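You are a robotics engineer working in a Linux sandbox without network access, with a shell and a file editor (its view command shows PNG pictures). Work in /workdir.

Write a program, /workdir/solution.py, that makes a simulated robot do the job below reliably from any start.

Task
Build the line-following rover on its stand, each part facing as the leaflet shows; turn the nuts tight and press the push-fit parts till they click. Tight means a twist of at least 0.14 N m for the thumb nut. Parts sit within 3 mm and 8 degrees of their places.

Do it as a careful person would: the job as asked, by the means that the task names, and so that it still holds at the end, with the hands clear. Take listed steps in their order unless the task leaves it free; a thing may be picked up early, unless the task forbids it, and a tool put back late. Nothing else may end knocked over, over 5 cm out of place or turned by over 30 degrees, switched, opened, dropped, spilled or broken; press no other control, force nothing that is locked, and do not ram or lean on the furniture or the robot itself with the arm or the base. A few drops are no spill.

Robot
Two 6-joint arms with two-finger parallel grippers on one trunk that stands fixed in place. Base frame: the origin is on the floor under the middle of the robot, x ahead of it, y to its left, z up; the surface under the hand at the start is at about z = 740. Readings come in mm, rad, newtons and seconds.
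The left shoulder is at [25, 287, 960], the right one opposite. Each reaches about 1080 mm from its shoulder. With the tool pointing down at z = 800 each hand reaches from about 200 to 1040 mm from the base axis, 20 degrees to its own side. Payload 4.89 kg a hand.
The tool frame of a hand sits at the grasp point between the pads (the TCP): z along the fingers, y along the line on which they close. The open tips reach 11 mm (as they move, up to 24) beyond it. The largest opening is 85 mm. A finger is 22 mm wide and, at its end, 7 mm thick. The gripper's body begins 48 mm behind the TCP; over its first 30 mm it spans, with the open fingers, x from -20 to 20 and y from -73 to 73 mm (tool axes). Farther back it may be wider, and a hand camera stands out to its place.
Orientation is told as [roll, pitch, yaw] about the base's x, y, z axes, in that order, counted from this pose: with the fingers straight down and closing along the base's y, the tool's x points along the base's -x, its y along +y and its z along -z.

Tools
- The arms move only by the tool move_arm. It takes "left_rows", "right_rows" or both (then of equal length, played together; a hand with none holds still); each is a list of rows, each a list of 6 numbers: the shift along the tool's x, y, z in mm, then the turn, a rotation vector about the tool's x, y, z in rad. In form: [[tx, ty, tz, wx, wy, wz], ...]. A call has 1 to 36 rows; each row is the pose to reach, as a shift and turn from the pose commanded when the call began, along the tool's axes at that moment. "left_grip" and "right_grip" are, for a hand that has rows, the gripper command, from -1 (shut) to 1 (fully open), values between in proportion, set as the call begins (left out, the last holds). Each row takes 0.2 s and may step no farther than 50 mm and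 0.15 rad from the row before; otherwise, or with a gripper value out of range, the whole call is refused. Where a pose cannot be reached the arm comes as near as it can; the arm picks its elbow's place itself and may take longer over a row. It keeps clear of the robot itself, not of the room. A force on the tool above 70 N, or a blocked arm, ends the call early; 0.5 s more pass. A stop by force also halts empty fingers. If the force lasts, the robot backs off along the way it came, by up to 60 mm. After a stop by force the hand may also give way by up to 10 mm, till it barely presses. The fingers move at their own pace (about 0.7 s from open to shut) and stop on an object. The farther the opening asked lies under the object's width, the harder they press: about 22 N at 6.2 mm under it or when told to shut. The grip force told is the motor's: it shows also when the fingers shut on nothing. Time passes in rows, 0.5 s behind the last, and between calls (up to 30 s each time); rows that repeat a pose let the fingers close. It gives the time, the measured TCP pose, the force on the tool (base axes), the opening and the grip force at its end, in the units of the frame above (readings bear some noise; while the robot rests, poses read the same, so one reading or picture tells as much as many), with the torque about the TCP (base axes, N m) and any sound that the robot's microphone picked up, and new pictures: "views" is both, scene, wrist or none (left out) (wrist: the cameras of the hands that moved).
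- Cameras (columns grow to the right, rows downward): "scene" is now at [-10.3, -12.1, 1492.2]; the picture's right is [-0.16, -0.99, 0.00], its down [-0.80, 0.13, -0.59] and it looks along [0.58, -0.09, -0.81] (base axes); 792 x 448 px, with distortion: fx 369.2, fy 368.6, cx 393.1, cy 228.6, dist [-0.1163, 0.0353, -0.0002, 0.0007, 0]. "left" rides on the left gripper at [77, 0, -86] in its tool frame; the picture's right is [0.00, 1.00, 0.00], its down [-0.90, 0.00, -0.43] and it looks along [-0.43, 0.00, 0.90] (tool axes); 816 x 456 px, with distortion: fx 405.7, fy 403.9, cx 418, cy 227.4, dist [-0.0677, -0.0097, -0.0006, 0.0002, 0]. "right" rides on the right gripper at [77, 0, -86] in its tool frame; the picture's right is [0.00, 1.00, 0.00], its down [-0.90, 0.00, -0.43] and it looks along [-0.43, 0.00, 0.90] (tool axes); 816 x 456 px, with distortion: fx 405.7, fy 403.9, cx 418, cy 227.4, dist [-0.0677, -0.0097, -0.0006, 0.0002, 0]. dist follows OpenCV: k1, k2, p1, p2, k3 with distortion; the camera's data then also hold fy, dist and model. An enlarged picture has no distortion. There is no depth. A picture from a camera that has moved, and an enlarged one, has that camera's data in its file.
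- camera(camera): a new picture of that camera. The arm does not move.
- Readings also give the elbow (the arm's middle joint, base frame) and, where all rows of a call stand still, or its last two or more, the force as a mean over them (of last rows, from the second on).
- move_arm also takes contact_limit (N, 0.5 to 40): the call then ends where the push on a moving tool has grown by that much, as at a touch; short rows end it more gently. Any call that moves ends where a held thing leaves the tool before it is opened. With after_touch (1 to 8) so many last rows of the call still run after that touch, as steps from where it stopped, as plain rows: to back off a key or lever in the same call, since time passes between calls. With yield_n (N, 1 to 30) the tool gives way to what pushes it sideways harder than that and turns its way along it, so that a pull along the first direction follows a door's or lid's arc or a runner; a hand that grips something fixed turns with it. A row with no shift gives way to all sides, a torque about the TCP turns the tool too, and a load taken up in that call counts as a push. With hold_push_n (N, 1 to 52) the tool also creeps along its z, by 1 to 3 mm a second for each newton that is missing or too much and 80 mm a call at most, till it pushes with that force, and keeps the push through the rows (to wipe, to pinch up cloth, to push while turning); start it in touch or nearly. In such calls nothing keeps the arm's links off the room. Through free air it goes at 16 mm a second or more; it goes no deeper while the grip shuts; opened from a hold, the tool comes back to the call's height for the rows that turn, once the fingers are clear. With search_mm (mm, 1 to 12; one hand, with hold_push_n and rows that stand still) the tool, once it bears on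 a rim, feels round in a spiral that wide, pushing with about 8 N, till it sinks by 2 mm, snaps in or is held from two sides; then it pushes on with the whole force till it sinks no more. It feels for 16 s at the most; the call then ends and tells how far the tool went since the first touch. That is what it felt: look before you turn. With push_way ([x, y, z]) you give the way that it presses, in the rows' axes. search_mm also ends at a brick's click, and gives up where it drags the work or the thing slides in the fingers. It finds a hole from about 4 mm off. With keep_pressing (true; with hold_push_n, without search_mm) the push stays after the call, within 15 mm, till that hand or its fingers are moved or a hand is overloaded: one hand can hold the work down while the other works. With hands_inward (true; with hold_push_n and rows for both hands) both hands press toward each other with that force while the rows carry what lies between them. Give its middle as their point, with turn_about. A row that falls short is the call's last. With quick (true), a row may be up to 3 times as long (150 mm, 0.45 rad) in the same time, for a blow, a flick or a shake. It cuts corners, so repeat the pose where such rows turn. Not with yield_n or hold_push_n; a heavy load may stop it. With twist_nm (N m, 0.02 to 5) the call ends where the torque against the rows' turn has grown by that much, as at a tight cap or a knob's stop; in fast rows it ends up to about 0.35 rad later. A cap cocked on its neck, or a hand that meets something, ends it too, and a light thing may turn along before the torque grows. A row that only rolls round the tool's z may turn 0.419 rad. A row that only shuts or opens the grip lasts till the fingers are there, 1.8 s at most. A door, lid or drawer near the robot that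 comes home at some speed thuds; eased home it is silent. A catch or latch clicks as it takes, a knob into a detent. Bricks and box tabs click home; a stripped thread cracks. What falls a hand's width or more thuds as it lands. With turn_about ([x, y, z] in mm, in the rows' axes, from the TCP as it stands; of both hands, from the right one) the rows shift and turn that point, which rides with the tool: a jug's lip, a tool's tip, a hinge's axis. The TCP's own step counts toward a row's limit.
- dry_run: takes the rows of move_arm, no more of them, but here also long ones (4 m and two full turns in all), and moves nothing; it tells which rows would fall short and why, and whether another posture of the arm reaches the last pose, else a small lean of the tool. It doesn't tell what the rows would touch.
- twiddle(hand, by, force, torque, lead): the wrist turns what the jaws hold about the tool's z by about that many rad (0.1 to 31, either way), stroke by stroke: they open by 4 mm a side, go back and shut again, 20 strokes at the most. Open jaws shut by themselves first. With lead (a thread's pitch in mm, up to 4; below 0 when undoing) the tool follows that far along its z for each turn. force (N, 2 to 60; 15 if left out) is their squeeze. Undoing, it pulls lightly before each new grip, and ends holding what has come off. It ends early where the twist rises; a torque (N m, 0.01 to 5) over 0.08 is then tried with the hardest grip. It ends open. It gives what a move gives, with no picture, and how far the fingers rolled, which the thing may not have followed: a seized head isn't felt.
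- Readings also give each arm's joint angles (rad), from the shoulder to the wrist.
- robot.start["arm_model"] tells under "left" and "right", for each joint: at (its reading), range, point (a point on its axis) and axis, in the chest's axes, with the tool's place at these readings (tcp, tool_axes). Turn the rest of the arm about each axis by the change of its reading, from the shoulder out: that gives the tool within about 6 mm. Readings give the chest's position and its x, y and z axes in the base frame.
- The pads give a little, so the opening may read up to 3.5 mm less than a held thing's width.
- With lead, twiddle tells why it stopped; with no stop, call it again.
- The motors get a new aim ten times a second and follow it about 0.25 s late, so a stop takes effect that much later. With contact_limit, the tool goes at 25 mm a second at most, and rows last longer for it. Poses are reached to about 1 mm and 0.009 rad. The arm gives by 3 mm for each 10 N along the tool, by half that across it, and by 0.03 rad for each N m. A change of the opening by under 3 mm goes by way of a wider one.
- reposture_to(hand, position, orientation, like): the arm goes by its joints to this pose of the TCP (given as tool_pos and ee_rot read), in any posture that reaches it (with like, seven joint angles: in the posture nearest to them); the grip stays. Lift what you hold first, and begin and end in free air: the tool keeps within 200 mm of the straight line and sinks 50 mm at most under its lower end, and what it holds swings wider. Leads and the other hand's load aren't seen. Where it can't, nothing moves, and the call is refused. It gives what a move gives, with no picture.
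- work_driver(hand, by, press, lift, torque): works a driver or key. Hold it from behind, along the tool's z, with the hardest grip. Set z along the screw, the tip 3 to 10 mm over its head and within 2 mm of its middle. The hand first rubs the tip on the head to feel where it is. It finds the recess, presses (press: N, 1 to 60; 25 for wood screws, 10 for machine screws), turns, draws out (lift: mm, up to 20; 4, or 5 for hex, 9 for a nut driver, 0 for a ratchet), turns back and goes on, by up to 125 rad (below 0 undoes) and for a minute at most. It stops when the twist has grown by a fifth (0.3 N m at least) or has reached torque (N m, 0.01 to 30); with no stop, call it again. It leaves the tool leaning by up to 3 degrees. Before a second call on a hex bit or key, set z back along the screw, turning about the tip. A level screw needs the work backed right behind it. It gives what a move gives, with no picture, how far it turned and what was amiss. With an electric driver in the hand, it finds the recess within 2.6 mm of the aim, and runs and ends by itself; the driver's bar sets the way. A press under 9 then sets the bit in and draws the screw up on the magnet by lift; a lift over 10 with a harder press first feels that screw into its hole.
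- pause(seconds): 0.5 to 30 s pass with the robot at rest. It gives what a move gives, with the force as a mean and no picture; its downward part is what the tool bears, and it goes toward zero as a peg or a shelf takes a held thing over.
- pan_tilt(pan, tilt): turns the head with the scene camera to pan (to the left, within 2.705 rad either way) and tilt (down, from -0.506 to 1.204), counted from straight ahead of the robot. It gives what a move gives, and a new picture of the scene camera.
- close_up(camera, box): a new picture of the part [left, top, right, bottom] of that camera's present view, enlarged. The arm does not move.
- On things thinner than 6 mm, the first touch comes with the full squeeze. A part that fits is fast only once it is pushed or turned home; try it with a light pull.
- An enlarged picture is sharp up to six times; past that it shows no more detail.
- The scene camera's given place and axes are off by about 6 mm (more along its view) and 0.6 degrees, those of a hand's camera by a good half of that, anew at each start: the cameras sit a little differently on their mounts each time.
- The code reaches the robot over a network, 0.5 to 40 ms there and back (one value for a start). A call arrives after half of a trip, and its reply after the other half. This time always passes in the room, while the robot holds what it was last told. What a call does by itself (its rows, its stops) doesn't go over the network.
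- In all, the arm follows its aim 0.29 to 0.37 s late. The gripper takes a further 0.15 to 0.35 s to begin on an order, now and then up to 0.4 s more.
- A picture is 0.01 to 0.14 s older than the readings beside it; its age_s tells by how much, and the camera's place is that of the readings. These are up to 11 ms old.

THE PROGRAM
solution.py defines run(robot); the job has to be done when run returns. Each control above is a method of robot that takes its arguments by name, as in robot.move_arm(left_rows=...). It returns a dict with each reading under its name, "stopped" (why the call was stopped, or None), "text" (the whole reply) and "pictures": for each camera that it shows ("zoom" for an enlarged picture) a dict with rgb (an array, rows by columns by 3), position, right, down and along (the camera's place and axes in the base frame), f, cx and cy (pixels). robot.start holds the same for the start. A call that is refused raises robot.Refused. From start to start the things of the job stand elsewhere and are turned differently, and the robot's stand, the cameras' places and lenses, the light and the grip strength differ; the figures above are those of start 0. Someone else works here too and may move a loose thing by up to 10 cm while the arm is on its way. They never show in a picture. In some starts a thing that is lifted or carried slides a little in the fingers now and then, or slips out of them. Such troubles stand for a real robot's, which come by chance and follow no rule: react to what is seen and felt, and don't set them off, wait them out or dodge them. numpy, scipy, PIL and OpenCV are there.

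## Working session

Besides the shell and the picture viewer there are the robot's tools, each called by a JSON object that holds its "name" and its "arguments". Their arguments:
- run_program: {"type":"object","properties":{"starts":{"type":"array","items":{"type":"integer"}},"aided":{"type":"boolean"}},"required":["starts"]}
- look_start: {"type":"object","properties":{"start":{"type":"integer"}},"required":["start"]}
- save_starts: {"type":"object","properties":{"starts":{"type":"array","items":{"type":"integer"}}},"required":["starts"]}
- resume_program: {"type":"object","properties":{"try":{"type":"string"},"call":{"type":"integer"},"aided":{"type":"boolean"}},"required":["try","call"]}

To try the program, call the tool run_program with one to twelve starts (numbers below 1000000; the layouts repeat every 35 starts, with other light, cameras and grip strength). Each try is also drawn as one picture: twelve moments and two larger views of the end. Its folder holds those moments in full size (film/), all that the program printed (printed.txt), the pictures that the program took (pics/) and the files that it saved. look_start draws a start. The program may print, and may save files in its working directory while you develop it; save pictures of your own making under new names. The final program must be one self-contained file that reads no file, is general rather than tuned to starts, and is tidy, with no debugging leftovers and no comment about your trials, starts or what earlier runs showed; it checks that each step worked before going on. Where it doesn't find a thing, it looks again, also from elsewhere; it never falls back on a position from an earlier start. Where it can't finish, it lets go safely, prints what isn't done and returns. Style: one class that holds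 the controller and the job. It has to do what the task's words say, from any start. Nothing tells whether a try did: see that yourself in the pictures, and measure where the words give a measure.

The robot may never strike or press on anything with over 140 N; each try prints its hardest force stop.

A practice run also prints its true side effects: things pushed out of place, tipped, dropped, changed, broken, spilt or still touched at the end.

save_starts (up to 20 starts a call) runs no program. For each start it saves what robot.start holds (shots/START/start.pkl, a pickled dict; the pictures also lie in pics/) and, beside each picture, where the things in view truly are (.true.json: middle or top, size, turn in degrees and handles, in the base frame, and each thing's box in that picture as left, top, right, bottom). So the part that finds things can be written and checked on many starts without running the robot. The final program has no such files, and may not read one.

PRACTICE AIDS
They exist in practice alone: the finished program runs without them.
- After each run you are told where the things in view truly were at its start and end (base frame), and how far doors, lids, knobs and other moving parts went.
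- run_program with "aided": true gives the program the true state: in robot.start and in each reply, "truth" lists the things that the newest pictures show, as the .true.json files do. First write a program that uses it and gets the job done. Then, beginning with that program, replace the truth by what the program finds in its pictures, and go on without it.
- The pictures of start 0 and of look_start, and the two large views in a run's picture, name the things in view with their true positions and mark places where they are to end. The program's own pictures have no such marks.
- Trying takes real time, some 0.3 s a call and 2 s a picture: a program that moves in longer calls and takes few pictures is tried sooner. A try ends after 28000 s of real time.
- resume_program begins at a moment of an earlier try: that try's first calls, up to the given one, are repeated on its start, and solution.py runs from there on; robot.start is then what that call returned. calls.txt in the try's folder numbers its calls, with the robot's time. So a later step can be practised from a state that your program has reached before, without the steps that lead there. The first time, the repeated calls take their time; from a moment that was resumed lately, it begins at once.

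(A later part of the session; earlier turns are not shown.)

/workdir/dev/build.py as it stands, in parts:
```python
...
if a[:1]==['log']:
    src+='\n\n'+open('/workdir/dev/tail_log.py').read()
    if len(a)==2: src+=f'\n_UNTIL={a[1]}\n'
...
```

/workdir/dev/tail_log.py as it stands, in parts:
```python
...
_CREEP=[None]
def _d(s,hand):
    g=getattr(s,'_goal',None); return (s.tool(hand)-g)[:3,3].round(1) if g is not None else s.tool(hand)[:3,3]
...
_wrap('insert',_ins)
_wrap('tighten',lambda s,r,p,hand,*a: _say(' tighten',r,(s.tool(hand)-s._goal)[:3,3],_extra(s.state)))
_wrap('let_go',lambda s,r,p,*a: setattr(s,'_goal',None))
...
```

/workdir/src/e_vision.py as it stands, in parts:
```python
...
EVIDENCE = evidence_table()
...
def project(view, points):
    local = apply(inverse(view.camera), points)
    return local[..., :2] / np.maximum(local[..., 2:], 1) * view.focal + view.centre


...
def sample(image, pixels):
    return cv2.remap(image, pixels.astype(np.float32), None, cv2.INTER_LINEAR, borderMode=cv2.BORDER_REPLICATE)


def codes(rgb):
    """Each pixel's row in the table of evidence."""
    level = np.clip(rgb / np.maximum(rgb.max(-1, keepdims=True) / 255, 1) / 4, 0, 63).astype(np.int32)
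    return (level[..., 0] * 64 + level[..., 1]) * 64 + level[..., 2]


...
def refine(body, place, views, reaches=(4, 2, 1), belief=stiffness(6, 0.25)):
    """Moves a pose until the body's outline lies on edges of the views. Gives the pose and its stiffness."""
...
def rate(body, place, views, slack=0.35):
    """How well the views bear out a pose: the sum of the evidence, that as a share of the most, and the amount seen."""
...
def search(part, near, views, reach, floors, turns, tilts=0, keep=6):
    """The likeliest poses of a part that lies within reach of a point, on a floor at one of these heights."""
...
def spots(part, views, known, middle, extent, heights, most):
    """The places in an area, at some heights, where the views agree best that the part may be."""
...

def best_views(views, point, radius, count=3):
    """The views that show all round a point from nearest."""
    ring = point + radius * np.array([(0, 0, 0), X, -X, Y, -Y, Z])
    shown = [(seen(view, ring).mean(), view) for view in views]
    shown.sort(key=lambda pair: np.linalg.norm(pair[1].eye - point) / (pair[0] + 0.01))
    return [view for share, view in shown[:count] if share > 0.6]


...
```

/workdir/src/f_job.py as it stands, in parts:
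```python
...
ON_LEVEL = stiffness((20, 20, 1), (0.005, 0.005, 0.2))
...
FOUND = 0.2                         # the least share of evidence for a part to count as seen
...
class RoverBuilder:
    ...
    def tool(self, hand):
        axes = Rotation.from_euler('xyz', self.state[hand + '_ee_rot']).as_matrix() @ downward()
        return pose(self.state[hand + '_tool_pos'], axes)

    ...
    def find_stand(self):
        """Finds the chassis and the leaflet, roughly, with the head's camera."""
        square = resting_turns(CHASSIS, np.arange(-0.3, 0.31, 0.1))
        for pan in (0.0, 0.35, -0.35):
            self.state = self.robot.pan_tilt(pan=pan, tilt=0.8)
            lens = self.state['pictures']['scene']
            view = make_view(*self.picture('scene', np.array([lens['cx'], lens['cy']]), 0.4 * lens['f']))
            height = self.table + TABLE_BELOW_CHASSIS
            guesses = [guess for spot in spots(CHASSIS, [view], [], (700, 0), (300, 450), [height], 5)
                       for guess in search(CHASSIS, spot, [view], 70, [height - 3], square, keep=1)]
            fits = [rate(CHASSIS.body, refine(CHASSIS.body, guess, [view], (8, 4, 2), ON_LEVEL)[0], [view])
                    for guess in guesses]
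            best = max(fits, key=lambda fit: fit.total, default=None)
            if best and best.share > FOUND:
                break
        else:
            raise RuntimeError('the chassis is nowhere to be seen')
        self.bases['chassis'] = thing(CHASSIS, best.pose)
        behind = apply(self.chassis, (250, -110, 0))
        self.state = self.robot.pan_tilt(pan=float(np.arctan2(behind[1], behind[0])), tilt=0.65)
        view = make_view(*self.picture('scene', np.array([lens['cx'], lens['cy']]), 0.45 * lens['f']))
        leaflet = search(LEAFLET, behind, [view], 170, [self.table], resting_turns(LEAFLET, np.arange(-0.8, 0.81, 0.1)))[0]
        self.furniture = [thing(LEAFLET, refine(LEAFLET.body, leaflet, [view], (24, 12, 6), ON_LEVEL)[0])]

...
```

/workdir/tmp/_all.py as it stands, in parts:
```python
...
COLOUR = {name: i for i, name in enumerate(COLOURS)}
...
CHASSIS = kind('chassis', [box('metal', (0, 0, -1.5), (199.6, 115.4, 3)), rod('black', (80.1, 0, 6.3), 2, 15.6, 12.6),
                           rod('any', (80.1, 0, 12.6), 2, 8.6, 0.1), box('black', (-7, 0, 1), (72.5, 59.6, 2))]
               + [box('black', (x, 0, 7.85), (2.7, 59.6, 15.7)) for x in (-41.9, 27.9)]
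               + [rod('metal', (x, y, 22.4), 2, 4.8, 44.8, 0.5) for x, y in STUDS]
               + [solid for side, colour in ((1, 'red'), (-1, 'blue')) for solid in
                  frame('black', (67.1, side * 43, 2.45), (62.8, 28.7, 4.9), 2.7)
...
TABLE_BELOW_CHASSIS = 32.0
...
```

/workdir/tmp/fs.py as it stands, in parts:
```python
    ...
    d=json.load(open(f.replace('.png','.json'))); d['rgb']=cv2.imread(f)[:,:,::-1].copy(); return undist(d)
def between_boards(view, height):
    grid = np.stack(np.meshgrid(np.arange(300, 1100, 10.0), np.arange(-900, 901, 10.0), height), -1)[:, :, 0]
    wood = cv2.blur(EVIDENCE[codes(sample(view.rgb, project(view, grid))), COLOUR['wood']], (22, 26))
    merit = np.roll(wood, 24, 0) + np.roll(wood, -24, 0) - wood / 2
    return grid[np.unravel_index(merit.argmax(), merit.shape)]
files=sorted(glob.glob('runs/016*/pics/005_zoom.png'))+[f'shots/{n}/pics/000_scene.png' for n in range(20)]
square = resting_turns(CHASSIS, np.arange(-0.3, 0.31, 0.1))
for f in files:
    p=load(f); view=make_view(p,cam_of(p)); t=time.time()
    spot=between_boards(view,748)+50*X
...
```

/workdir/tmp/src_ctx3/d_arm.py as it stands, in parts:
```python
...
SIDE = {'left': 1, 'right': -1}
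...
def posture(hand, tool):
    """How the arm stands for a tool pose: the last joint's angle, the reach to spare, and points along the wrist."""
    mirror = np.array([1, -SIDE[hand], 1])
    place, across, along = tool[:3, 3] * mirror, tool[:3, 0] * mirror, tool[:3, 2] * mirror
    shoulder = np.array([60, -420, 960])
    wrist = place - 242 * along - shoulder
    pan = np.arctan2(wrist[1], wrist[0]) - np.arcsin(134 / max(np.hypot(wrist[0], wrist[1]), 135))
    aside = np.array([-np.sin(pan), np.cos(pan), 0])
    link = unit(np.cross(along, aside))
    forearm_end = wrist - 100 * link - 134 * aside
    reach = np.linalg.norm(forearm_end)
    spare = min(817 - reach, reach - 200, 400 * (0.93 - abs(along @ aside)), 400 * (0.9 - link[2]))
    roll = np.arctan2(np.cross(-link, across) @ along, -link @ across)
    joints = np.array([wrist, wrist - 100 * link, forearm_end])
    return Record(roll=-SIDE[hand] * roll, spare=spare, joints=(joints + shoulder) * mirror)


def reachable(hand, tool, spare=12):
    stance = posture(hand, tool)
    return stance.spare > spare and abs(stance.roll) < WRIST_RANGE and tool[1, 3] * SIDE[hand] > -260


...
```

```bash
cd /workdir && grep -rhoE "heard: [^']*" runs/*/trace.txt runs/*/printed.txt | sort | uniq -c | sort -rn | head -20; grep -hoE "![a-z, ]+" runs/01[4-7]*/trace.txt | sort | uniq -c; sed -n 1,22p runs/016_start0/trace.txt | cut -c1-300; sed -n 40,120p runs/016_start0/trace.txt | cut -c1-260
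```

```text
      6 heard: snap
      3 heard: pop
      2 heard: thud
      1 heard: snap, pop
      4 !pop 
      8 !snap
      9 !snap 
     45 !touch 
[ 202s c71] chassis [585.   -9.9 771.8] z[0. 0. 1.] x[ 1.  0. -0.] [('left', array([ 3.26, -1.26,  2.65,  0.03, -0.  ,  0.14])), ('right', array([-1.18, -0.31, -0.36, -0.15,  0.09, -0.01]))] missing ['spacer', 'spacer', 'spacer', 'spacer']
[ 202s c71] == 0 red motor
[ 225s c76]  locate red motor True [399.6 141.  750. ] z[-1.   -0.04 -0.  ] x[ 0.04 -1.    0.  ] moved [1.47 0.1 ] views [30, 31] share 0.7
[ 227s c76]  plan NONE
[ 229s c76]  RELAY right w 55.6 open 68.6 cost 1.3 take z [ 0.71  0.03 -0.71] goal [ 503.  -226.5  776.7] z[ 0.    0.71 -0.71] x[0.   0.71 0.71] spare 130
[ 246s c85]  take w 54.6 [-0.13  0.    0.55 -0.2  -0.06  0.03] view 32
[ 256s c89]    . {'contact_limit': 3} d [ 502.7 -226.9  774.3] F [0.2, 0.4, 0.2] w 54.6 ['touch']
[ 258s c91]  put down [ 502.56 -211.98  759.3 ]
[ 270s c96]  locate red motor True [ 502.3 -211.6  759.2] z[-0.   -0.01  1.  ] x[-1.   -0.01 -0.  ] moved [0.47 0.01] views [33, 34] share 0.65
[ 271s c96]  plan left w 21.6 open 34.6 cost 0.0 take z [ 0.    0.01 -1.  ] goal [644.6  33.1 805.1] z[ 0. -0. -1.] x[-1. -0. -0.] spare 149
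[ 285s c105]  TAKE FAILED w 34.9 False view 35
[ 316s c115]  locate red motor False [ 520.2 -219.9  781.5] z[ 0.75 -0.63  0.21] x[0.02 0.34 0.94] moved [29.74  1.63] views [36, 37, 38] share -0.36
[ 334s c122]  HUNT red motor [ 520.18 -219.9   781.46] ['[ 571.2 -254.7  759.6] z[-0.04 -0.1   0.99] x[-0.95  0.31 -0.01]']
[ 334s c122] STEP FAILED
[ 334s c122] == 1 blue motor
[ 346s c127]  locate blue motor True [ 495.1 -305.1  759.4] z[ 0.01 -0.    1.  ] x[ 0.03 -1.   -0.  ] moved [1.42 0.13] views [42, 43] share 0.63
[ 348s c127]  plan right w 21.6 open 28.6 cost 0.3 take z [-0.01  0.   -1.  ] goal [637.1 -52.9 805.1] z[ 0. -0. -1.] x[-1. -0. -0.] spare 142
[ 356s c133]  take w 20.8 [ 0.05  0.    0.25  0.14  0.06 -0.14] view 44
[ 363s c136]  aim held [ 0.57 -0.15 -0.82 -0.11 -0.26 -0.04] base [-0.42 -0.4   0.29 -0.02 -0.08  0.24] view 45
[ 369s c142]    adv 5.5 [-0.1  0.1  6.8] 1.8:-0!touch [-0.   0.1  1.8] F [-0.9, -0.5, -0.1] w 20.8
[ 370s c143]    adv 22 [-0.   0.1  1.8] 1.2:-2!snap!touch [-0.2 -0.4  1.2] F [0.5, 0.3, -1.5] w 20.8
[ 374s c147]  seated view 46 [ 0.42 -0.08  0.4   0.48 -0.07  0.27] clicked True
[ 574s c223] == 3 wheel
[ 586s c228]  locate wheel True [ 590.1 -166.   775.4] z[0.07 0.   1.  ] x[ 1.    0.   -0.07] moved [0.5  0.02] views [61, 62] share 0.61
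[ 587s c228]  plan right w 56 open 69 cost 0.0 take z [ 0. -0. -1.] goal [664.4 -83.4 797.1] z[ 0. -0. -1.] x[-0.  1. -0.] spare 277
[ 594s c234]  take w 54.7 [0.24 0.   0.06 0.   0.05 0.08] view 63
[ 599s c237]  aim held [-0.26 -0.2   0.01 -0.    0.3   0.01] base [-0.42 -0.5   0.22  0.   -0.07 -0.98] view 64
[ 617s c249]    adv 5.5 [ -0.7 -13.9   0.3] 9.4:-0!touch 8.3:1 8.3:0 7.3:1 7.1:0 6.2:1 5.2:0 [ 0.  -5.2 -0.3] F [-0.3, 0.8, -0.6] w 54.7
[ 626s c252]    adv 14 [ 0.  -5.2 -0.3] 0.0:2!touch -0.5:2 -1.5:1!snap [ 0.1  1.5 -0.6] F [3.2, -1.2, -1.1] w 54.7
[ 628s c253]    . {} d [-0.8  2.1  0.6] F [-0.4, -0.7, -0.2] w 61.1 ['heard: pop']
[ 632s c256]  NOT SEATED view 65 [-0.98  1.79 -0.99  7.67 -0.11 -3.24] clicked True
[ 632s c256]  FINISH FAILED view 65
[ 650s c263]  locate wheel True [662.  -81.5 780.2] z[ 0.43 -0.18  0.88] x[ 0.9   0.04 -0.43] moved [2.86 0.06] views [66, 67, 68] share 0.74
[ 653s c263]  plan right w 56 open 69 cost 0.2 take z [ 0.02  0.43 -0.9 ] goal [662.6 -89.1 798.4] z[ 0.01  0.26 -0.97] x[0.01 0.97 0.26] spare 203
[ 667s c270]  take w 55.1 [-0.22  0.   -0.14  0.14  0.03  0.1 ] view 69
[ 674s c273]  aim held [ 0.09 -0.11 -0.64  0.02 -0.27 -0.06] base [ 1.24  1.34  0.04 -0.01 -0.03 -1.11] view 70
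[ 681s c276]    adv 5.5 [ -0.2 -14.4  -0. ] 6.7:3 [-0.1 -6.7  0.3] F [-1.0, -2.6, 4.1] w 55.1
[ 684s c277]    adv 14 [-0.1 -6.7  0.3] -1.1:-1!touch [-0.4  1.1 -0.8] F [0.1, 0.8, -0.9] w 55.1
[ 688s c281]  NOT SEATED view 71 [-0.82  1.16 -0.39  7.36 -0.25 -0.78] clicked False
[ 688s c281]  FINISH FAILED view 71
[ 710s c288]  locate wheel True [662.2 -81.5 780.7] z[ 0.13 -0.16  0.98] x[ 0.99 -0.02 -0.14] moved [2.88 0.03] views [72, 73, 74] share 0.73
[ 712s c288]  plan right w 56 open 69 cost 0.0 take z [ 0.01  0.16 -0.99] goal [662.5 -85.4 797.5] z[ 0. -0. -1.] x[ 0.03  1.   -0.  ] spare 257
[ 725s c294]  take w 55.2 [-0.33  0.    0.16 -0.13  0.09  0.17] view 75
[ 730s c297]  aim held [-0.59 -0.14 -0.07 -0.    0.33 -0.07] base [-0.69 -0.31 -0.08  0.04  0.05 -0.03] view 76
[ 740s c303]    adv 5.5 [ -0.7 -14.5  -0.3] 14.3:1!touch [ -0.5 -14.3   0.3] F [-0.6, -0.6, 3.8] w 55.2
[ 745s c307]    adv 5.5 [ -0.7 -14.7   0.5] 10.4:-1!touch [ -0.1 -10.4   0.5] F [-0.2, 1.0, 3.4] w 55.2
[ 750s c311]    adv 5.5 [  0.1 -14.5  -0.1] 11.1:-1!touch [  1.4 -11.2   0.1] F [-1.5, 0.9, 2.4] w 55.2
[ 761s c318]    adv 5.5 [ -1.  -14.4   0. ] 7.8:-1!touch [-0.8 -7.8  1. ] F [-0.7, 1.3, 3.2] w 55.2
[ 768s c323]    adv 5.5 [ -0.6 -14.5   0.9] 8.2:-1!touch [-0.8 -8.2  1.2] F [1.1, 1.0, 1.7] w 55.2
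[ 772s c327]    adv 5.5 [  0.1 -14.5  -0.6] 14.0:-2!touch [  0.5 -14.   -0.5] F [0.7, 2.1, 3.6] w 55.2
[ 778s c331]    adv 5.5 [ -1.4 -14.6   0.2] 6.6:-1!touch [-0.7 -6.6  1.1] F [-0.9, 0.8, 3.4] w 55.2
[ 779s c332]    adv 14 [-0.7 -6.6  1.1] 6.5:-1!touch [-0.9 -6.5  0.3] F [0.1, 0.6, 3.2] w 55.2
[ 785s c336]  FINISH FAILED view 77
[ 846s c351]  locate wheel True [656.8 -98.1 768.3] z[ 0.23 -0.65  0.72] x[ 0.87 -0.2  -0.45] moved [22.31  0.71] views [78, 79, 80, 81, 82, 83] share 0.36
[ 849s c351]  plan right w 56 open 69 cost 0.0 take z [ 0.04  0.56 -0.82] goal [661.7 -85.7 797.3] z[ 0. -0. -1.] x[ 0.03  1.   -0.  ] spare 148
[ 863s c357]  take w 55.4 [-0.17  0.    0.34  0.24 -0.1   0.2 ] view 84
[ 870s c360]  aim held [ 0.55 -0.22 -0.17 -0.    0.52 -0.34] base [-0.16  0.68 -0.04  0.04  0.01 -0.35] view 85
[ 878s c364]    adv 5.5 [ -0.6 -14.5  -0.2] 6.3:2 [ 0.  -6.3 -0.2] F [1.4, -1.9, 4.3] w 55.4
[ 880s c365]    adv 14 [ 0.  -6.3 -0.2] 0.6:-1!touch [ 0.1 -0.6 -1.6] F [-0.6, 0.9, 2.4] w 55.4
[ 884s c369]  NOT SEATED view 86 [-0.82  0.7  -0.42  8.38 -0.34 -2.62] clicked False
[ 884s c369]  FINISH FAILED view 86
[ 884s c369] STEP FAILED
[ 884s c369] == 4 cell
[ 893s c374]  locate cell True [426.1  -0.1 748.4] z[ 0.07 -0.14  0.99] x[ 0.9   0.43 -0.  ] moved [0.72 0.02] views [87, 88] share 0.57
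[ 896s c374]  plan left w 18 open 31 cost 0.0 take z [-0. -0. -1.] goal [578.8   8.  803. ] z[ 0. -0. -1.] x[-1.    0.04 -0.  ] spare 244
[ 909s c382]  take w 17.5 [-0.12  0.   -0.13  0.11 -0.04 -0.1 ] view 89
[ 915s c385]  aim held [ 0.09 -0.08 -0.41 -0.   -0.11  0.17] base [-0.06 -0.73  0.9   0.03  0.46  0.31] view 90
[ 924s c391]    adv 5.5 [-0.7  0.3 15.8] 10.8:0 [-0.4  0.4 10.8] F [0.5, 0.1, 0.3] w 17.5
[ 935s c401]    adv 27 [-0.4  0.4 10.8] 8.5:-1!touch 8.5:2 8.4:5 7.8:7 7.4:8 7.0:11 4.4:8 2.8:8!snap 2.8:5 2.8:1 [-0.2 -0.1  2.8] F [0.1, 0.2, -0.1] w 17.5
[ 938s c405]  seated view 91 [ 1.08 -0.48  0.59 -0.05 -1.61  0.32] clicked True
[ 938s c405] == 5 cell
[ 947s c410]  locate cell True [644.1 245.1 756.2] z[ 0.04 -0.02  1.  ] x[-0.48 -0.88 -0.  ] moved [0.47 0.  ] views [92, 93] share 0.77
[ 949s c410]  plan left w 18 open 31 cost 0.0 take z [ 0.  0. -1.] goal [577.7 -26.7 804. ] z[-0.01 -0.   -1.  ] x[-1.    0.03  0.01] spare 298
[ 958s c416]  take w 17.5 [ 0.27  0.   -0.48  0.11  0.12 -0.17] view 94
[ 967s c420]  aim held [ 0.07 -0.13 -0.38  0.   -0.22  0.38] base [-0.05  0.2   1.11  0.65  0.71 -0.19] view 95
[ 973s c426]    adv 5.5 [ 0.3 -0.5 15.4] 11.0:-1 [-0.6 -0.5 11. ] F [0.0, 0.6, -0.8] w 17.5
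[ 989s c438]    adv 27 [-0.6 -0.5 11. ] 6.7:-1!touch 6.7:1 6.6:4 6.1:6 5.6:8 5.4:10 5.2:11 2.2:8 0.6:8!snap 0.6:4 0.6:3 0.6:0 [-0.3 -0.6  0.6] F [0.3, 0.7, 0.6] w 17.5
[ 995s c442]  seated view 96 [ 0.13  1.42  0.13 -0.02 -0.53  0.22] clicked True
[ 995s c442] == 6 line sensor
[1012s c449]  locate line sensor True [396.6 -91.  749.9] z[-0.  0.  1.] x[0.98 0.19 0.  ] moved [1.09 0.03] views [97, 98] share 0.79
[1014s c449]  plan right w 16 open 29 cost 0.0 take z [ 0. -0. -1.] goal [503.6  18.9 809.5] z[-0.02  0.01 -1.  ] x[-1.    0.04  0.02] spare 155
[1026s c456]  take w 14.9 [ 0.31  0.    0.21  0.22  0.09 -0.23] view 99
[1032s c459]  aim held [ 0.06 -0.17 -0.64 -0.29  0.21 -0.09] base [-0.37  1.87  0.71  0.25  0.13 -0.13] view 100
[1036s c462]    adv 5.5 [ 0. -0.  8.] 2.1:2 [0.3 0.1 2.1] F [0.4, 0.5, 1.9] w 14.9
[1037s c463]    adv 22 [0.3 0.1 2.1] 1.3:-2!snap!touch [ 0.  -0.1  1.3] F [0.0, 0.4, -1.7] w 14.9
[1042s c467]  seated view 101 [ 0.84 -0.17  0.38  0.36  0.4  -0.55] clicked True
[1042s c467] == 7 line sensor
[1057s c474]  locate line sensor True [435.8 294.8 758. ] z[0.01 0.   1.  ] x[-0.38  0.93  0.  ] moved [0.46 0.01] views [102, 103] share 0.61
[1058s c474]  plan left w 16 open 29 cost 0.0 take z [-0.01 -0.   -1.  ] goal [501.3 -31.1 809.8] z[-0.02  0.02 -1.  ] x[-1.    0.04  0.02] spare 83
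[1064s c479]  take w 15.1 [-0.21  0.   -0.05  0.12 -0.3   0.1 ] view 104
[1069s c481]    . {} d [482.   67.9 852.5] F [0.4, -0.8, 0.5] w 0.0 ['stopped in row 16 (left hand): the held thing left the tool; the commanded pose is now the measured one']
[1069s c481]   TRAVEL FAILED left [501.5 -31.4 823.8] z[-0.03  0.02 -1.  ] x[-1.    0.04  0.03] from [482.   67.9 852.5] z[-0.03  0.01 -1.  ] x[-0.87 -0.5   0.02]
[1070s c482]  LOST [481.5   68.23 829.25]
[1085s c489]  HUNT line sensor [481.5   68.23 829.25] ['[450.7 159.3 755.7] z[-0.85  0.53  0.01] x[-0.53 -0.85  0.01]']
[1096s c494]  locate line sensor True [450.7 159.3 755.3] z[-0.84  0.55  0.  ] x[-0.55 -0.84  0.03] moved [0.39 0.03] views [108, 109] share 0.62
[1097s c494]  plan right w 22 open 35 cost 2.5 take z [ 0.72 -0.49 -0.5 ] goal [502.1 -15.2 814.5] z[-0.04 -0.49 -0.87] x[ 0.02  0.87 -0.49] spare 30
[1105s c497]   TRAVEL FAILED right [388.4 201.7 798.9] z[ 0.72 -0.49 -0.5 ] x[ 0.44 -0.25  0.86] from [388.7 201.8 961.7] z[ 0.72 -0.49 -0.5 ] x[ 0.44 -0.25  0.86]
[1105s c497]  TAKE FAILED w 35.2 False view 109
[1119s c504]  locate line sensor True [450.5 159.1 755. ] z[-0.84  0.54  0.  ] x[-0.54 -0.84  0.04] moved [0.34 0.  ] views [110, 111] share 0.61
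[1119s c504]  plan right w 22 open 35 cost 2.5 take z [ 0.72 -0.49 -0.5 ] goal [502.1 -15.2 814.5] z[-0.04 -0.49 -0.87] x[ 0.02  0.87 -0.49] spare 29
[1130s c508]   TRAVEL FAILED right [388.1 201.4 798.6] z[ 0.72 -0.49 -0.5 ] x[ 0.44 -0.25  0.86] from [389.6 201.9 960.8] z[ 0.72 -0.49 -0.5 ] x[ 0.44 -0.25  0.87]
[1130s c508]  TAKE FAILED w 35.6 False view 111
[1130s c508] STEP FAILED
```

```bash
cd /workdir && cp -r src tmp/src_ctx4 && python - <<'E'
import re
def sub(f,a,b,n=1):
    s=open(f).read(); assert s.count(a)>=1,(f,a); open(f,'w').write(s.replace(a,b,n))
sub('src/e_vision.py','''def best_views(''','''def between_boards(view, height):
    """The point on a level where the view is most like a gap between the two wooden boards."""
    grid = np.stack(np.meshgrid(np.arange(300, 1100, 10.0), np.arange(-900, 901, 10.0), height), -1)[:, :, 0]
    wood = cv2.blur(EVIDENCE[codes(sample(view.rgb, project(view, grid))), COLOUR['wood']], (22, 26))
    merit = np.roll(wood, 24, 0) + np.roll(wood, -24, 0) - wood / 2
    return grid[np.unravel_index(merit.argmax(), merit.shape)]


def best_views(''')
sub('src/f_job.py','''            height = self.table + TABLE_BELOW_CHASSIS
            guesses = [guess for spot in spots(CHASSIS, [view], [], (700, 0), (300, 450), [height], 5)
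                       for guess in search(CHASSIS, spot, [view], 70, [height - 3], square, keep=1)]
            fits = [rate(CHASSIS.body, refine(CHASSIS.body, guess, [view], (8, 4, 2), ON_LEVEL)[0], [view])
                    for guess in guesses]
            best = max(fits, key=lambda fit: fit.total, default=None)
            if best and best.share > FOUND:
''','''            guesses = search(CHASSIS, between_boards(view, self.table + 8) + 50 * X, [view], 70,
                             [self.table + TABLE_BELOW_CHASSIS - 3], square, keep=3)
            best = max((rate(CHASSIS.body, refine(CHASSIS.body, guess, [view], (8, 4, 2), ON_LEVEL)[0], [view])
                        for guess in guesses), key=lambda fit: fit.total)
            if best.share > FOUND:
''')
sub('src/d_arm.py','''400 * (0.93 - abs(along @ aside)), 400 * (0.9 - link[2]))''','''400 * (0.85 - abs(along @ aside)), 400 * (0.9 - link[2]),
                wrist[0] - 190, 720 - wrist[1])''')
sub('src/d_arm.py',''' and tool[1, 3] * SIDE[hand] > -260''',''' and tool[1, 3] * SIDE[hand] > -280''')
sub('dev/tail_log.py',"(s.tool(hand)-s._goal)[:3,3]","_d(s,hand)")
E
python dev/build.py log 0
```

```text
1765 lines
```

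{"name": "run_program", "arguments": {"starts": [3,4,5,6,7,8,9,10]}}

```text
start 3: the program ran to its end; ended at 160 s after 73 calls; force stops 0; side effects: none; picture: runs/019_start3/film.png
truly, at the start (base frame, mm): long spacer middle [840.0, 514.0, 755.0], turned -66.0 degrees; long spacer middle [586.0, 173.0, 755.0], turned -90.0 degrees; long spacer middle [566.0, 506.0, 755.0], turned 109.0 degrees; long spacer middle [577.0, 306.0, 763.0], turned 3.0 degrees; top deck middle [998.0, 359.0, 755.0], turned 43.0 degrees; gear motor middle [560.0, 129.0, 751.0], turned 103.0 degrees; rover wheel middle [740.0, 295.0, 776.0], turned -178.0 degrees; line sensor middle [889.0, 518.0, 750.0], turned -20.0 degrees; gear motor middle [562.0, -95.0, 757.0], turned -69.0 degrees; rover wheel middle [740.0, -15.0, 776.0], turned -175.0 degrees; line sensor middle [843.0, -213.0, 750.0], turned -27.0 degrees; battery cell middle [869.0, 351.0, 749.0], turned 143.0 degrees; battery cell middle [585.0, 448.0, 757.0], turned 15.0 degrees; thumb nut middle [548.0, -177.0, 746.0], turned -9.0 degrees; thumb nut middle [833.0, 16.0, 746.0], turned -108.0 degrees; thumb nut middle [590.0, 13.0, 754.0], turned 83.0 degrees
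truly, at the end (base frame, mm): long spacer middle [840.0, 514.0, 755.0], turned -66.0 degrees; long spacer middle [586.0, 173.0, 755.0], turned -90.0 degrees; long spacer middle [566.0, 506.0, 755.0], turned 109.0 degrees; long spacer middle [577.0, 306.0, 763.0], turned 3.0 degrees; top deck middle [998.0, 359.0, 755.0], turned 43.0 degrees; gear motor middle [560.0, 129.0, 751.0], turned 103.0 degrees; rover wheel middle [740.0, 295.0, 776.0], turned -178.0 degrees; line sensor middle [889.0, 518.0, 750.0], turned -20.0 degrees; gear motor middle [562.0, -95.0, 757.0], turned -69.0 degrees; rover wheel middle [740.0, -15.0, 776.0], turned -175.0 degrees; line sensor middle [843.0, -213.0, 750.0], turned -27.0 degrees; battery cell middle [869.0, 351.0, 749.0], turned 143.0 degrees; battery cell middle [585.0, 448.0, 757.0], turned 15.0 degrees; thumb nut middle [548.0, -177.0, 746.0], turned -9.0 degrees; thumb nut middle [833.0, 16.0, 746.0], turned -108.0 degrees; thumb nut middle [590.0, 13.0, 754.0], turned 83.0 degrees
Not done: red motor, blue motor, wheel, wheel, cell, cell, line sensor, line sensor, spacer, spacer, spacer, spacer, deck, thumb nut, thumb nut, thumb nut, thumb nut, controller, sonar, mast
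real 418 s; {}

start 4: the program ran to its end; ended at 154 s after 73 calls; force stops 0; side effects: none; picture: runs/019_start4/film.png
truly, at the start (base frame, mm): long spacer middle [490.0, 364.0, 755.0], turned -20.0 degrees; long spacer middle [488.0, 168.0, 755.0], turned -24.0 degrees; long spacer middle [899.0, 146.0, 755.0], turned 98.0 degrees; long spacer middle [625.0, 421.0, 755.0], turned 23.0 degrees; top deck middle [837.0, 369.0, 748.0], turned 135.0 degrees; gear motor middle [534.0, 377.0, 759.0], turned 9.0 degrees; rover wheel middle [688.0, 194.0, 776.0], turned -178.0 degrees; line sensor middle [742.0, 132.0, 747.0], turned -63.0 degrees; gear motor middle [642.0, -62.0, 756.0], turned 135.0 degrees; rover wheel middle [690.0, -115.0, 776.0], turned -175.0 degrees; line sensor middle [707.0, -285.0, 758.0], turned 111.0 degrees; battery cell middle [526.0, 256.0, 757.0], turned -18.0 degrees; battery cell middle [587.0, 431.0, 754.0], turned 9.0 degrees; thumb nut middle [644.0, -167.0, 754.0], turned 58.0 degrees; thumb nut middle [601.0, -422.0, 746.0], turned 148.0 degrees; thumb nut middle [782.0, -51.0, 746.0], turned 104.0 degrees
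truly, at the end (base frame, mm): long spacer middle [490.0, 364.0, 755.0], turned -20.0 degrees; long spacer middle [488.0, 168.0, 755.0], turned -24.0 degrees; long spacer middle [899.0, 146.0, 755.0], turned 98.0 degrees; long spacer middle [625.0, 421.0, 755.0], turned 23.0 degrees; top deck middle [837.0, 369.0, 748.0], turned 135.0 degrees; gear motor middle [534.0, 377.0, 759.0], turned 9.0 degrees; rover wheel middle [688.0, 194.0, 776.0], turned -178.0 degrees; line sensor middle [742.0, 132.0, 747.0], turned -63.0 degrees; gear motor middle [642.0, -62.0, 756.0], turned 135.0 degrees; rover wheel middle [690.0, -115.0, 776.0], turned -175.0 degrees; line sensor middle [707.0, -285.0, 758.0], turned 111.0 degrees; battery cell middle [526.0, 256.0, 757.0], turned -18.0 degrees; battery cell middle [587.0, 431.0, 754.0], turned 9.0 degrees; thumb nut middle [644.0, -167.0, 754.0], turned 58.0 degrees; thumb nut middle [601.0, -422.0, 746.0], turned 148.0 degrees; thumb nut middle [782.0, -51.0, 746.0], turned 104.0 degrees
Not done: red motor, blue motor, wheel, wheel, cell, cell, line sensor, line sensor, spacer, spacer, spacer, spacer, deck, thumb nut, thumb nut, thumb nut, thumb nut, controller, sonar, mast
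real 424 s; {}

start 5: the program ran to its end; ended at 153 s after 73 calls; force stops 0; side effects: none; picture: runs/019_start5/film.png
truly, at the start (base frame, mm): long spacer middle [692.0, 173.0, 755.0], turned 80.0 degrees; long spacer middle [490.0, 198.0, 763.0], turned -45.0 degrees; long spacer middle [400.0, 225.0, 755.0], turned 74.0 degrees; long spacer middle [682.0, 325.0, 755.0], turned 160.0 degrees; top deck middle [791.0, 106.0, 758.0], turned 177.0 degrees; gear motor middle [629.0, 40.0, 756.0], turned 122.0 degrees; rover wheel middle [590.0, 95.0, 776.0], turned -175.0 degrees; line sensor middle [411.0, 131.0, 750.0], turned 129.0 degrees; gear motor middle [659.0, -403.0, 756.0], turned 130.0 degrees; rover wheel middle [590.0, -215.0, 776.0], turned -178.0 degrees; line sensor middle [692.0, -272.0, 750.0], turned -134.0 degrees; battery cell middle [434.0, -43.0, 749.0], turned 157.0 degrees; battery cell middle [698.0, 211.0, 749.0], turned -52.0 degrees; thumb nut middle [440.0, -304.0, 754.0], turned 10.0 degrees; thumb nut middle [523.0, -147.0, 746.0], turned 173.0 degrees; thumb nut middle [619.0, -157.0, 746.0], turned -62.0 degrees
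truly, at the end (base frame, mm): long spacer middle [692.0, 173.0, 755.0], turned 80.0 degrees; long spacer middle [490.0, 198.0, 763.0], turned -45.0 degrees; long spacer middle [400.0, 225.0, 755.0], turned 74.0 degrees; long spacer middle [682.0, 325.0, 755.0], turned 160.0 degrees; top deck middle [791.0, 106.0, 758.0], turned 177.0 degrees; gear motor middle [629.0, 40.0, 756.0], turned 122.0 degrees; rover wheel middle [590.0, 95.0, 776.0], turned -175.0 degrees; line sensor middle [411.0, 131.0, 750.0], turned 129.0 degrees; gear motor middle [659.0, -403.0, 756.0], turned 130.0 degrees; rover wheel middle [590.0, -215.0, 776.0], turned -178.0 degrees; line sensor middle [692.0, -272.0, 750.0], turned -134.0 degrees; battery cell middle [434.0, -43.0, 749.0], turned 157.0 degrees; battery cell middle [698.0, 211.0, 749.0], turned -52.0 degrees; thumb nut middle [440.0, -304.0, 754.0], turned 10.0 degrees; thumb nut middle [523.0, -147.0, 746.0], turned 173.0 degrees; thumb nut middle [619.0, -157.0, 746.0], turned -62.0 degrees
Not done: red motor, blue motor, wheel, wheel, cell, cell, line sensor, line sensor, spacer, spacer, spacer, spacer, deck, thumb nut, thumb nut, thumb nut, thumb nut, controller, sonar, mast
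real 445 s; {}

start 6: the program ran to its end; ended at 156 s after 73 calls; force stops 0; side effects: none; picture: runs/019_start6/film.png
truly, at the start (base frame, mm): long spacer middle [582.0, 40.0, 755.0], turned -30.0 degrees; long spacer middle [724.0, 80.0, 755.0], turned -56.0 degrees; long spacer middle [410.0, 250.0, 746.0], turned 89.0 degrees; long spacer middle [843.0, 217.0, 755.0], turned -78.0 degrees; top deck middle [727.0, 163.0, 760.0], turned -172.0 degrees; gear motor middle [441.0, 158.0, 759.0], turned -18.0 degrees; rover wheel middle [590.0, 95.0, 776.0], turned -177.0 degrees; line sensor middle [784.0, 268.0, 750.0], turned -43.0 degrees; gear motor middle [425.0, -145.0, 755.0], turned 58.0 degrees; rover wheel middle [575.0, -209.0, 776.0], turned -176.0 degrees; line sensor middle [510.0, -458.0, 747.0], turned -55.0 degrees; battery cell middle [509.0, 298.0, 757.0], turned 58.0 degrees; battery cell middle [447.0, 69.0, 757.0], turned 15.0 degrees; thumb nut middle [671.0, -356.0, 746.0], turned 93.0 degrees; thumb nut middle [528.0, -319.0, 754.0], turned -132.0 degrees; thumb nut middle [729.0, -451.0, 746.0], turned -44.0 degrees
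truly, at the end (base frame, mm): long spacer middle [582.0, 40.0, 755.0], turned -30.0 degrees; long spacer middle [724.0, 80.0, 755.0], turned -56.0 degrees; long spacer middle [410.0, 250.0, 746.0], turned 89.0 degrees; long spacer middle [843.0, 217.0, 755.0], turned -78.0 degrees; top deck middle [727.0, 163.0, 760.0], turned -172.0 degrees; gear motor middle [441.0, 158.0, 759.0], turned -18.0 degrees; rover wheel middle [590.0, 95.0, 776.0], turned -177.0 degrees; line sensor middle [784.0, 268.0, 750.0], turned -43.0 degrees; gear motor middle [425.0, -145.0, 755.0], turned 58.0 degrees; rover wheel middle [575.0, -209.0, 776.0], turned -176.0 degrees; line sensor middle [510.0, -458.0, 747.0], turned -55.0 degrees; battery cell middle [509.0, 298.0, 757.0], turned 58.0 degrees; battery cell middle [447.0, 69.0, 757.0], turned 15.0 degrees; thumb nut middle [671.0, -356.0, 746.0], turned 93.0 degrees; thumb nut middle [528.0, -319.0, 754.0], turned -132.0 degrees; thumb nut middle [729.0, -451.0, 746.0], turned -44.0 degrees
Not done: red motor, blue motor, wheel, wheel, cell, cell, line sensor, line sensor, spacer, spacer, spacer, spacer, deck, thumb nut, thumb nut, thumb nut, thumb nut, controller, sonar, mast
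real 433 s; {}

start 7: the program ran to its end; ended at 159 s after 74 calls; force stops 0; side effects: none; picture: runs/019_start7/film.png
truly, at the start (base frame, mm): long spacer middle [649.0, 334.0, 763.0], turned 45.0 degrees; long spacer middle [620.0, 116.0, 763.0], turned 102.0 degrees; long spacer middle [620.0, 81.0, 755.0], turned -139.0 degrees; long spacer middle [856.0, 57.0, 755.0], turned -42.0 degrees; top deck middle [884.0, 196.0, 759.0], turned 163.0 degrees; gear motor middle [528.0, 19.0, 751.0], turned -121.0 degrees; rover wheel middle [690.0, 145.0, 776.0], turned -176.0 degrees; line sensor middle [507.0, 173.0, 747.0], turned 78.0 degrees; gear motor middle [816.0, -208.0, 751.0], turned -113.0 degrees; rover wheel middle [690.0, -165.0, 776.0], turned -172.0 degrees; line sensor middle [580.0, -267.0, 758.0], turned -165.0 degrees; battery cell middle [482.0, 374.0, 749.0], turned -39.0 degrees; battery cell middle [832.0, 335.0, 749.0], turned -97.0 degrees; thumb nut middle [488.0, -275.0, 746.0], turned -135.0 degrees; thumb nut middle [649.0, -448.0, 746.0], turned 76.0 degrees; thumb nut middle [827.0, -109.0, 746.0], turned 101.0 degrees
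truly, at the end (base frame, mm): long spacer middle [649.0, 334.0, 763.0], turned 45.0 degrees; long spacer middle [620.0, 116.0, 763.0], turned 102.0 degrees; long spacer middle [620.0, 81.0, 755.0], turned -139.0 degrees; long spacer middle [856.0, 57.0, 755.0], turned -42.0 degrees; top deck middle [884.0, 196.0, 759.0], turned 163.0 degrees; gear motor middle [528.0, 19.0, 751.0], turned -121.0 degrees; rover wheel middle [690.0, 145.0, 776.0], turned -176.0 degrees; line sensor middle [507.0, 173.0, 747.0], turned 78.0 degrees; gear motor middle [816.0, -208.0, 751.0], turned -113.0 degrees; rover wheel middle [690.0, -165.0, 776.0], turned -172.0 degrees; line sensor middle [580.0, -267.0, 758.0], turned -165.0 degrees; battery cell middle [482.0, 374.0, 749.0], turned -39.0 degrees; battery cell middle [832.0, 335.0, 749.0], turned -97.0 degrees; thumb nut middle [488.0, -275.0, 746.0], turned -135.0 degrees; thumb nut middle [649.0, -448.0, 746.0], turned 76.0 degrees; thumb nut middle [827.0, -109.0, 746.0], turned 101.0 degrees
Not done: red motor, blue motor, wheel, wheel, cell, cell, line sensor, line sensor, spacer, spacer, spacer, spacer, deck, thumb nut, thumb nut, thumb nut, thumb nut, controller, sonar, mast
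real 442 s; {}

start 8: the program ran to its end; ended at 154 s after 72 calls; force stops 0; side effects: none; picture: runs/019_start8/film.png
truly, at the start (base frame, mm): long spacer middle [692.0, -121.0, 755.0], turned -25.0 degrees; long spacer middle [886.0, 220.0, 755.0], turned -98.0 degrees; long spacer middle [654.0, 164.0, 755.0], turned -30.0 degrees; long spacer middle [878.0, 184.0, 755.0], turned -19.0 degrees; top deck middle [787.0, 152.0, 760.0], turned 178.0 degrees; gear motor middle [426.0, 292.0, 759.0], turned 32.0 degrees; rover wheel middle [582.0, 142.0, 776.0], turned -174.0 degrees; line sensor middle [511.0, 340.0, 758.0], turned -133.0 degrees; gear motor middle [560.0, -318.0, 759.0], turned -45.0 degrees; rover wheel middle [566.0, -160.0, 776.0], turned -177.0 degrees; line sensor middle [520.0, -223.0, 758.0], turned -25.0 degrees; battery cell middle [643.0, 310.0, 754.0], turned -106.0 degrees; battery cell middle [440.0, 76.0, 754.0], turned -155.0 degrees; thumb nut middle [435.0, -60.0, 746.0], turned -152.0 degrees; thumb nut middle [643.0, -107.0, 746.0], turned -24.0 degrees; thumb nut middle [751.0, -171.0, 746.0], turned -154.0 degrees
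truly, at the end (base frame, mm): long spacer middle [692.0, -121.0, 755.0], turned -25.0 degrees; long spacer middle [886.0, 220.0, 755.0], turned -98.0 degrees; long spacer middle [654.0, 164.0, 755.0], turned -30.0 degrees; long spacer middle [878.0, 184.0, 755.0], turned -19.0 degrees; top deck middle [787.0, 152.0, 760.0], turned 178.0 degrees; gear motor middle [426.0, 292.0, 759.0], turned 32.0 degrees; rover wheel middle [582.0, 142.0, 776.0], turned -174.0 degrees; line sensor middle [511.0, 340.0, 758.0], turned -133.0 degrees; gear motor middle [560.0, -318.0, 759.0], turned -45.0 degrees; rover wheel middle [566.0, -160.0, 776.0], turned -177.0 degrees; line sensor middle [520.0, -223.0, 758.0], turned -25.0 degrees; battery cell middle [643.0, 310.0, 754.0], turned -106.0 degrees; battery cell middle [440.0, 76.0, 754.0], turned -155.0 degrees; thumb nut middle [435.0, -60.0, 746.0], turned -152.0 degrees; thumb nut middle [643.0, -107.0, 746.0], turned -24.0 degrees; thumb nut middle [751.0, -171.0, 746.0], turned -154.0 degrees
Not done: red motor, blue motor, wheel, wheel, cell, cell, line sensor, line sensor, spacer, spacer, spacer, spacer, deck, thumb nut, thumb nut, thumb nut, thumb nut, controller, sonar, mast
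real 432 s; {}

start 9: the program ran to its end; ended at 154 s after 73 calls; force stops 0; side effects: none; picture: runs/019_start9/film.png
truly, at the start (base frame, mm): long spacer middle [762.0, 44.0, 755.0], turned 129.0 degrees; long spacer middle [487.0, 435.0, 763.0], turned 65.0 degrees; long spacer middle [480.0, 377.0, 763.0], turned 165.0 degrees; long spacer middle [873.0, 312.0, 755.0], turned 42.0 degrees; top deck middle [778.0, 287.0, 760.0], turned -12.0 degrees; gear motor middle [537.0, 448.0, 759.0], turned 140.0 degrees; rover wheel middle [640.0, 245.0, 776.0], turned -177.0 degrees; line sensor middle [435.0, 263.0, 750.0], turned 176.0 degrees; gear motor middle [480.0, 44.0, 751.0], turned -61.0 degrees; rover wheel middle [640.0, -65.0, 776.0], turned -174.0 degrees; line sensor middle [504.0, -123.0, 758.0], turned 86.0 degrees; battery cell middle [747.0, 402.0, 749.0], turned 162.0 degrees; battery cell middle [544.0, 173.0, 749.0], turned 90.0 degrees; thumb nut middle [605.0, -145.0, 754.0], turned 150.0 degrees; thumb nut middle [596.0, -190.0, 754.0], turned 75.0 degrees; thumb nut middle [658.0, -351.0, 746.0], turned -71.0 degrees
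truly, at the end (base frame, mm): long spacer middle [762.0, 44.0, 755.0], turned 129.0 degrees; long spacer middle [487.0, 435.0, 763.0], turned 65.0 degrees; long spacer middle [480.0, 377.0, 763.0], turned 165.0 degrees; long spacer middle [873.0, 312.0, 755.0], turned 42.0 degrees; top deck middle [778.0, 287.0, 760.0], turned -12.0 degrees; gear motor middle [537.0, 448.0, 759.0], turned 140.0 degrees; rover wheel middle [640.0, 245.0, 776.0], turned -177.0 degrees; line sensor middle [435.0, 263.0, 750.0], turned 176.0 degrees; gear motor middle [480.0, 44.0, 751.0], turned -61.0 degrees; rover wheel middle [640.0, -65.0, 776.0], turned -174.0 degrees; line sensor middle [504.0, -123.0, 758.0], turned 86.0 degrees; battery cell middle [747.0, 402.0, 749.0], turned 162.0 degrees; battery cell middle [544.0, 173.0, 749.0], turned 90.0 degrees; thumb nut middle [605.0, -145.0, 754.0], turned 150.0 degrees; thumb nut middle [596.0, -190.0, 754.0], turned 75.0 degrees; thumb nut middle [658.0, -351.0, 746.0], turned -71.0 degrees
Not done: red motor, blue motor, wheel, wheel, cell, cell, line sensor, line sensor, spacer, spacer, spacer, spacer, deck, thumb nut, thumb nut, thumb nut, thumb nut, controller, sonar, mast
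real 437 s; {}

start 10: the program ran to its end; ended at 155 s after 72 calls; force stops 0; side effects: none; picture: runs/019_start10/film.png
truly, at the start (base frame, mm): long spacer middle [757.0, 106.0, 755.0], turned -150.0 degrees; long spacer middle [451.0, 74.0, 755.0], turned -50.0 degrees; long spacer middle [458.0, 275.0, 755.0], turned -149.0 degrees; long spacer middle [573.0, 337.0, 763.0], turned 116.0 degrees; top deck middle [772.0, 202.0, 760.0], turned 93.0 degrees; gear motor middle [903.0, 254.0, 751.0], turned 83.0 degrees; rover wheel middle [640.0, 145.0, 776.0], turned -177.0 degrees; line sensor middle [438.0, 144.0, 750.0], turned -94.0 degrees; gear motor middle [559.0, -448.0, 751.0], turned 133.0 degrees; rover wheel middle [640.0, -165.0, 776.0], turned -174.0 degrees; line sensor middle [476.0, -424.0, 750.0], turned -16.0 degrees; battery cell middle [484.0, 347.0, 757.0], turned -153.0 degrees; battery cell middle [643.0, 326.0, 757.0], turned 60.0 degrees; thumb nut middle [512.0, -227.0, 754.0], turned 68.0 degrees; thumb nut middle [733.0, -432.0, 746.0], turned 116.0 degrees; thumb nut middle [463.0, -228.0, 751.0], turned 91.0 degrees
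truly, at the end (base frame, mm): long spacer middle [757.0, 106.0, 755.0], turned -150.0 degrees; long spacer middle [451.0, 74.0, 755.0], turned -50.0 degrees; long spacer middle [458.0, 275.0, 755.0], turned -149.0 degrees; long spacer middle [573.0, 337.0, 763.0], turned 116.0 degrees; top deck middle [772.0, 202.0, 760.0], turned 93.0 degrees; gear motor middle [903.0, 254.0, 751.0], turned 83.0 degrees; rover wheel middle [640.0, 145.0, 776.0], turned -177.0 degrees; line sensor middle [438.0, 144.0, 750.0], turned -94.0 degrees; gear motor middle [559.0, -448.0, 751.0], turned 133.0 degrees; rover wheel middle [640.0, -165.0, 776.0], turned -174.0 degrees; line sensor middle [476.0, -424.0, 750.0], turned -16.0 degrees; battery cell middle [484.0, 347.0, 757.0], turned -153.0 degrees; battery cell middle [643.0, 326.0, 757.0], turned 60.0 degrees; thumb nut middle [512.0, -227.0, 754.0], turned 68.0 degrees; thumb nut middle [733.0, -432.0, 746.0], turned 116.0 degrees; thumb nut middle [463.0, -228.0, 751.0], turned 91.0 degrees
Not done: red motor, blue motor, wheel, wheel, cell, cell, line sensor, line sensor, spacer, spacer, spacer, spacer, deck, thumb nut, thumb nut, thumb nut, thumb nut, controller, sonar, mast
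real 438 s; {}
```

```bash
cd /workdir; for r in runs/019*; do echo $r $(stat -c '%w %y' $r/trace.txt | cut -c12-19,48-55) $(cut -c1-600 $r/trace.txt | sed 's/.*missing/missing/' | tr '\n' ' '); done; free -m; nproc
```

```text
runs/019_start10 20:05:0920:12:27 missing ['deck'] [ 438s c72] cpu {'look': 3, 'go_and_look': 5, 'calibrate': 5, 'sweep': 3, 'find_furniture': 3, 'find_parts': 72, 'survey': 88}
runs/019_start3 20:04:4120:11:39 missing [] [ 418s c73] cpu {'look': 3, 'go_and_look': 5, 'calibrate': 6, 'sweep': 3, 'find_furniture': 2, 'find_parts': 65, 'survey': 80}
runs/019_start4 20:04:4220:11:46 missing [] [ 424s c73] cpu {'look': 3, 'go_and_look': 5, 'calibrate': 6, 'sweep': 2, 'find_furniture': 2, 'find_parts': 68, 'survey': 84}
runs/019_start5 20:04:4020:12:05 missing [] [ 445s c73] cpu {'look': 3, 'go_and_look': 5, 'calibrate': 6, 'sweep': 3, 'find_furniture': 3, 'find_parts': 69, 'survey': 83}
runs/019_start6 20:05:1320:12:25 missing ['spacer', 'spacer', 'spacer', 'spacer', 'deck'] [ 433s c73] cpu {'look': 3, 'go_and_look': 5, 'calibrate': 5, 'sweep': 3, 'find_furniture': 3, 'find_parts': 69, 'survey': 84}
runs/019_start7 20:05:1620:12:38 missing ['spacer', 'spacer', 'spacer', 'spacer'] [ 442s c74] cpu {'look': 3, 'go_and_look': 5, 'calibrate': 5, 'sweep': 3, 'find_furniture': 2, 'find_parts': 76, 'survey': 92}
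runs/019_start8 20:05:1120:12:23 missing [] [ 432s c72] cpu {'look': 3, 'go_and_look': 5, 'calibrate': 6, 'sweep': 3, 'find_furniture': 2, 'find_parts': 69, 'survey': 85}
runs/019_start9 20:04:4020:11:57 missing [] [ 437s c73] cpu {'look': 3, 'go_and_look': 5, 'calibrate': 6, 'sweep': 3, 'find_furniture': 2, 'find_parts': 71, 'survey': 87}
               total        used        free      shared  buff/cache   available
Mem:            3987         346        3443          13         420        3640
Swap:              0           0           0
2
```

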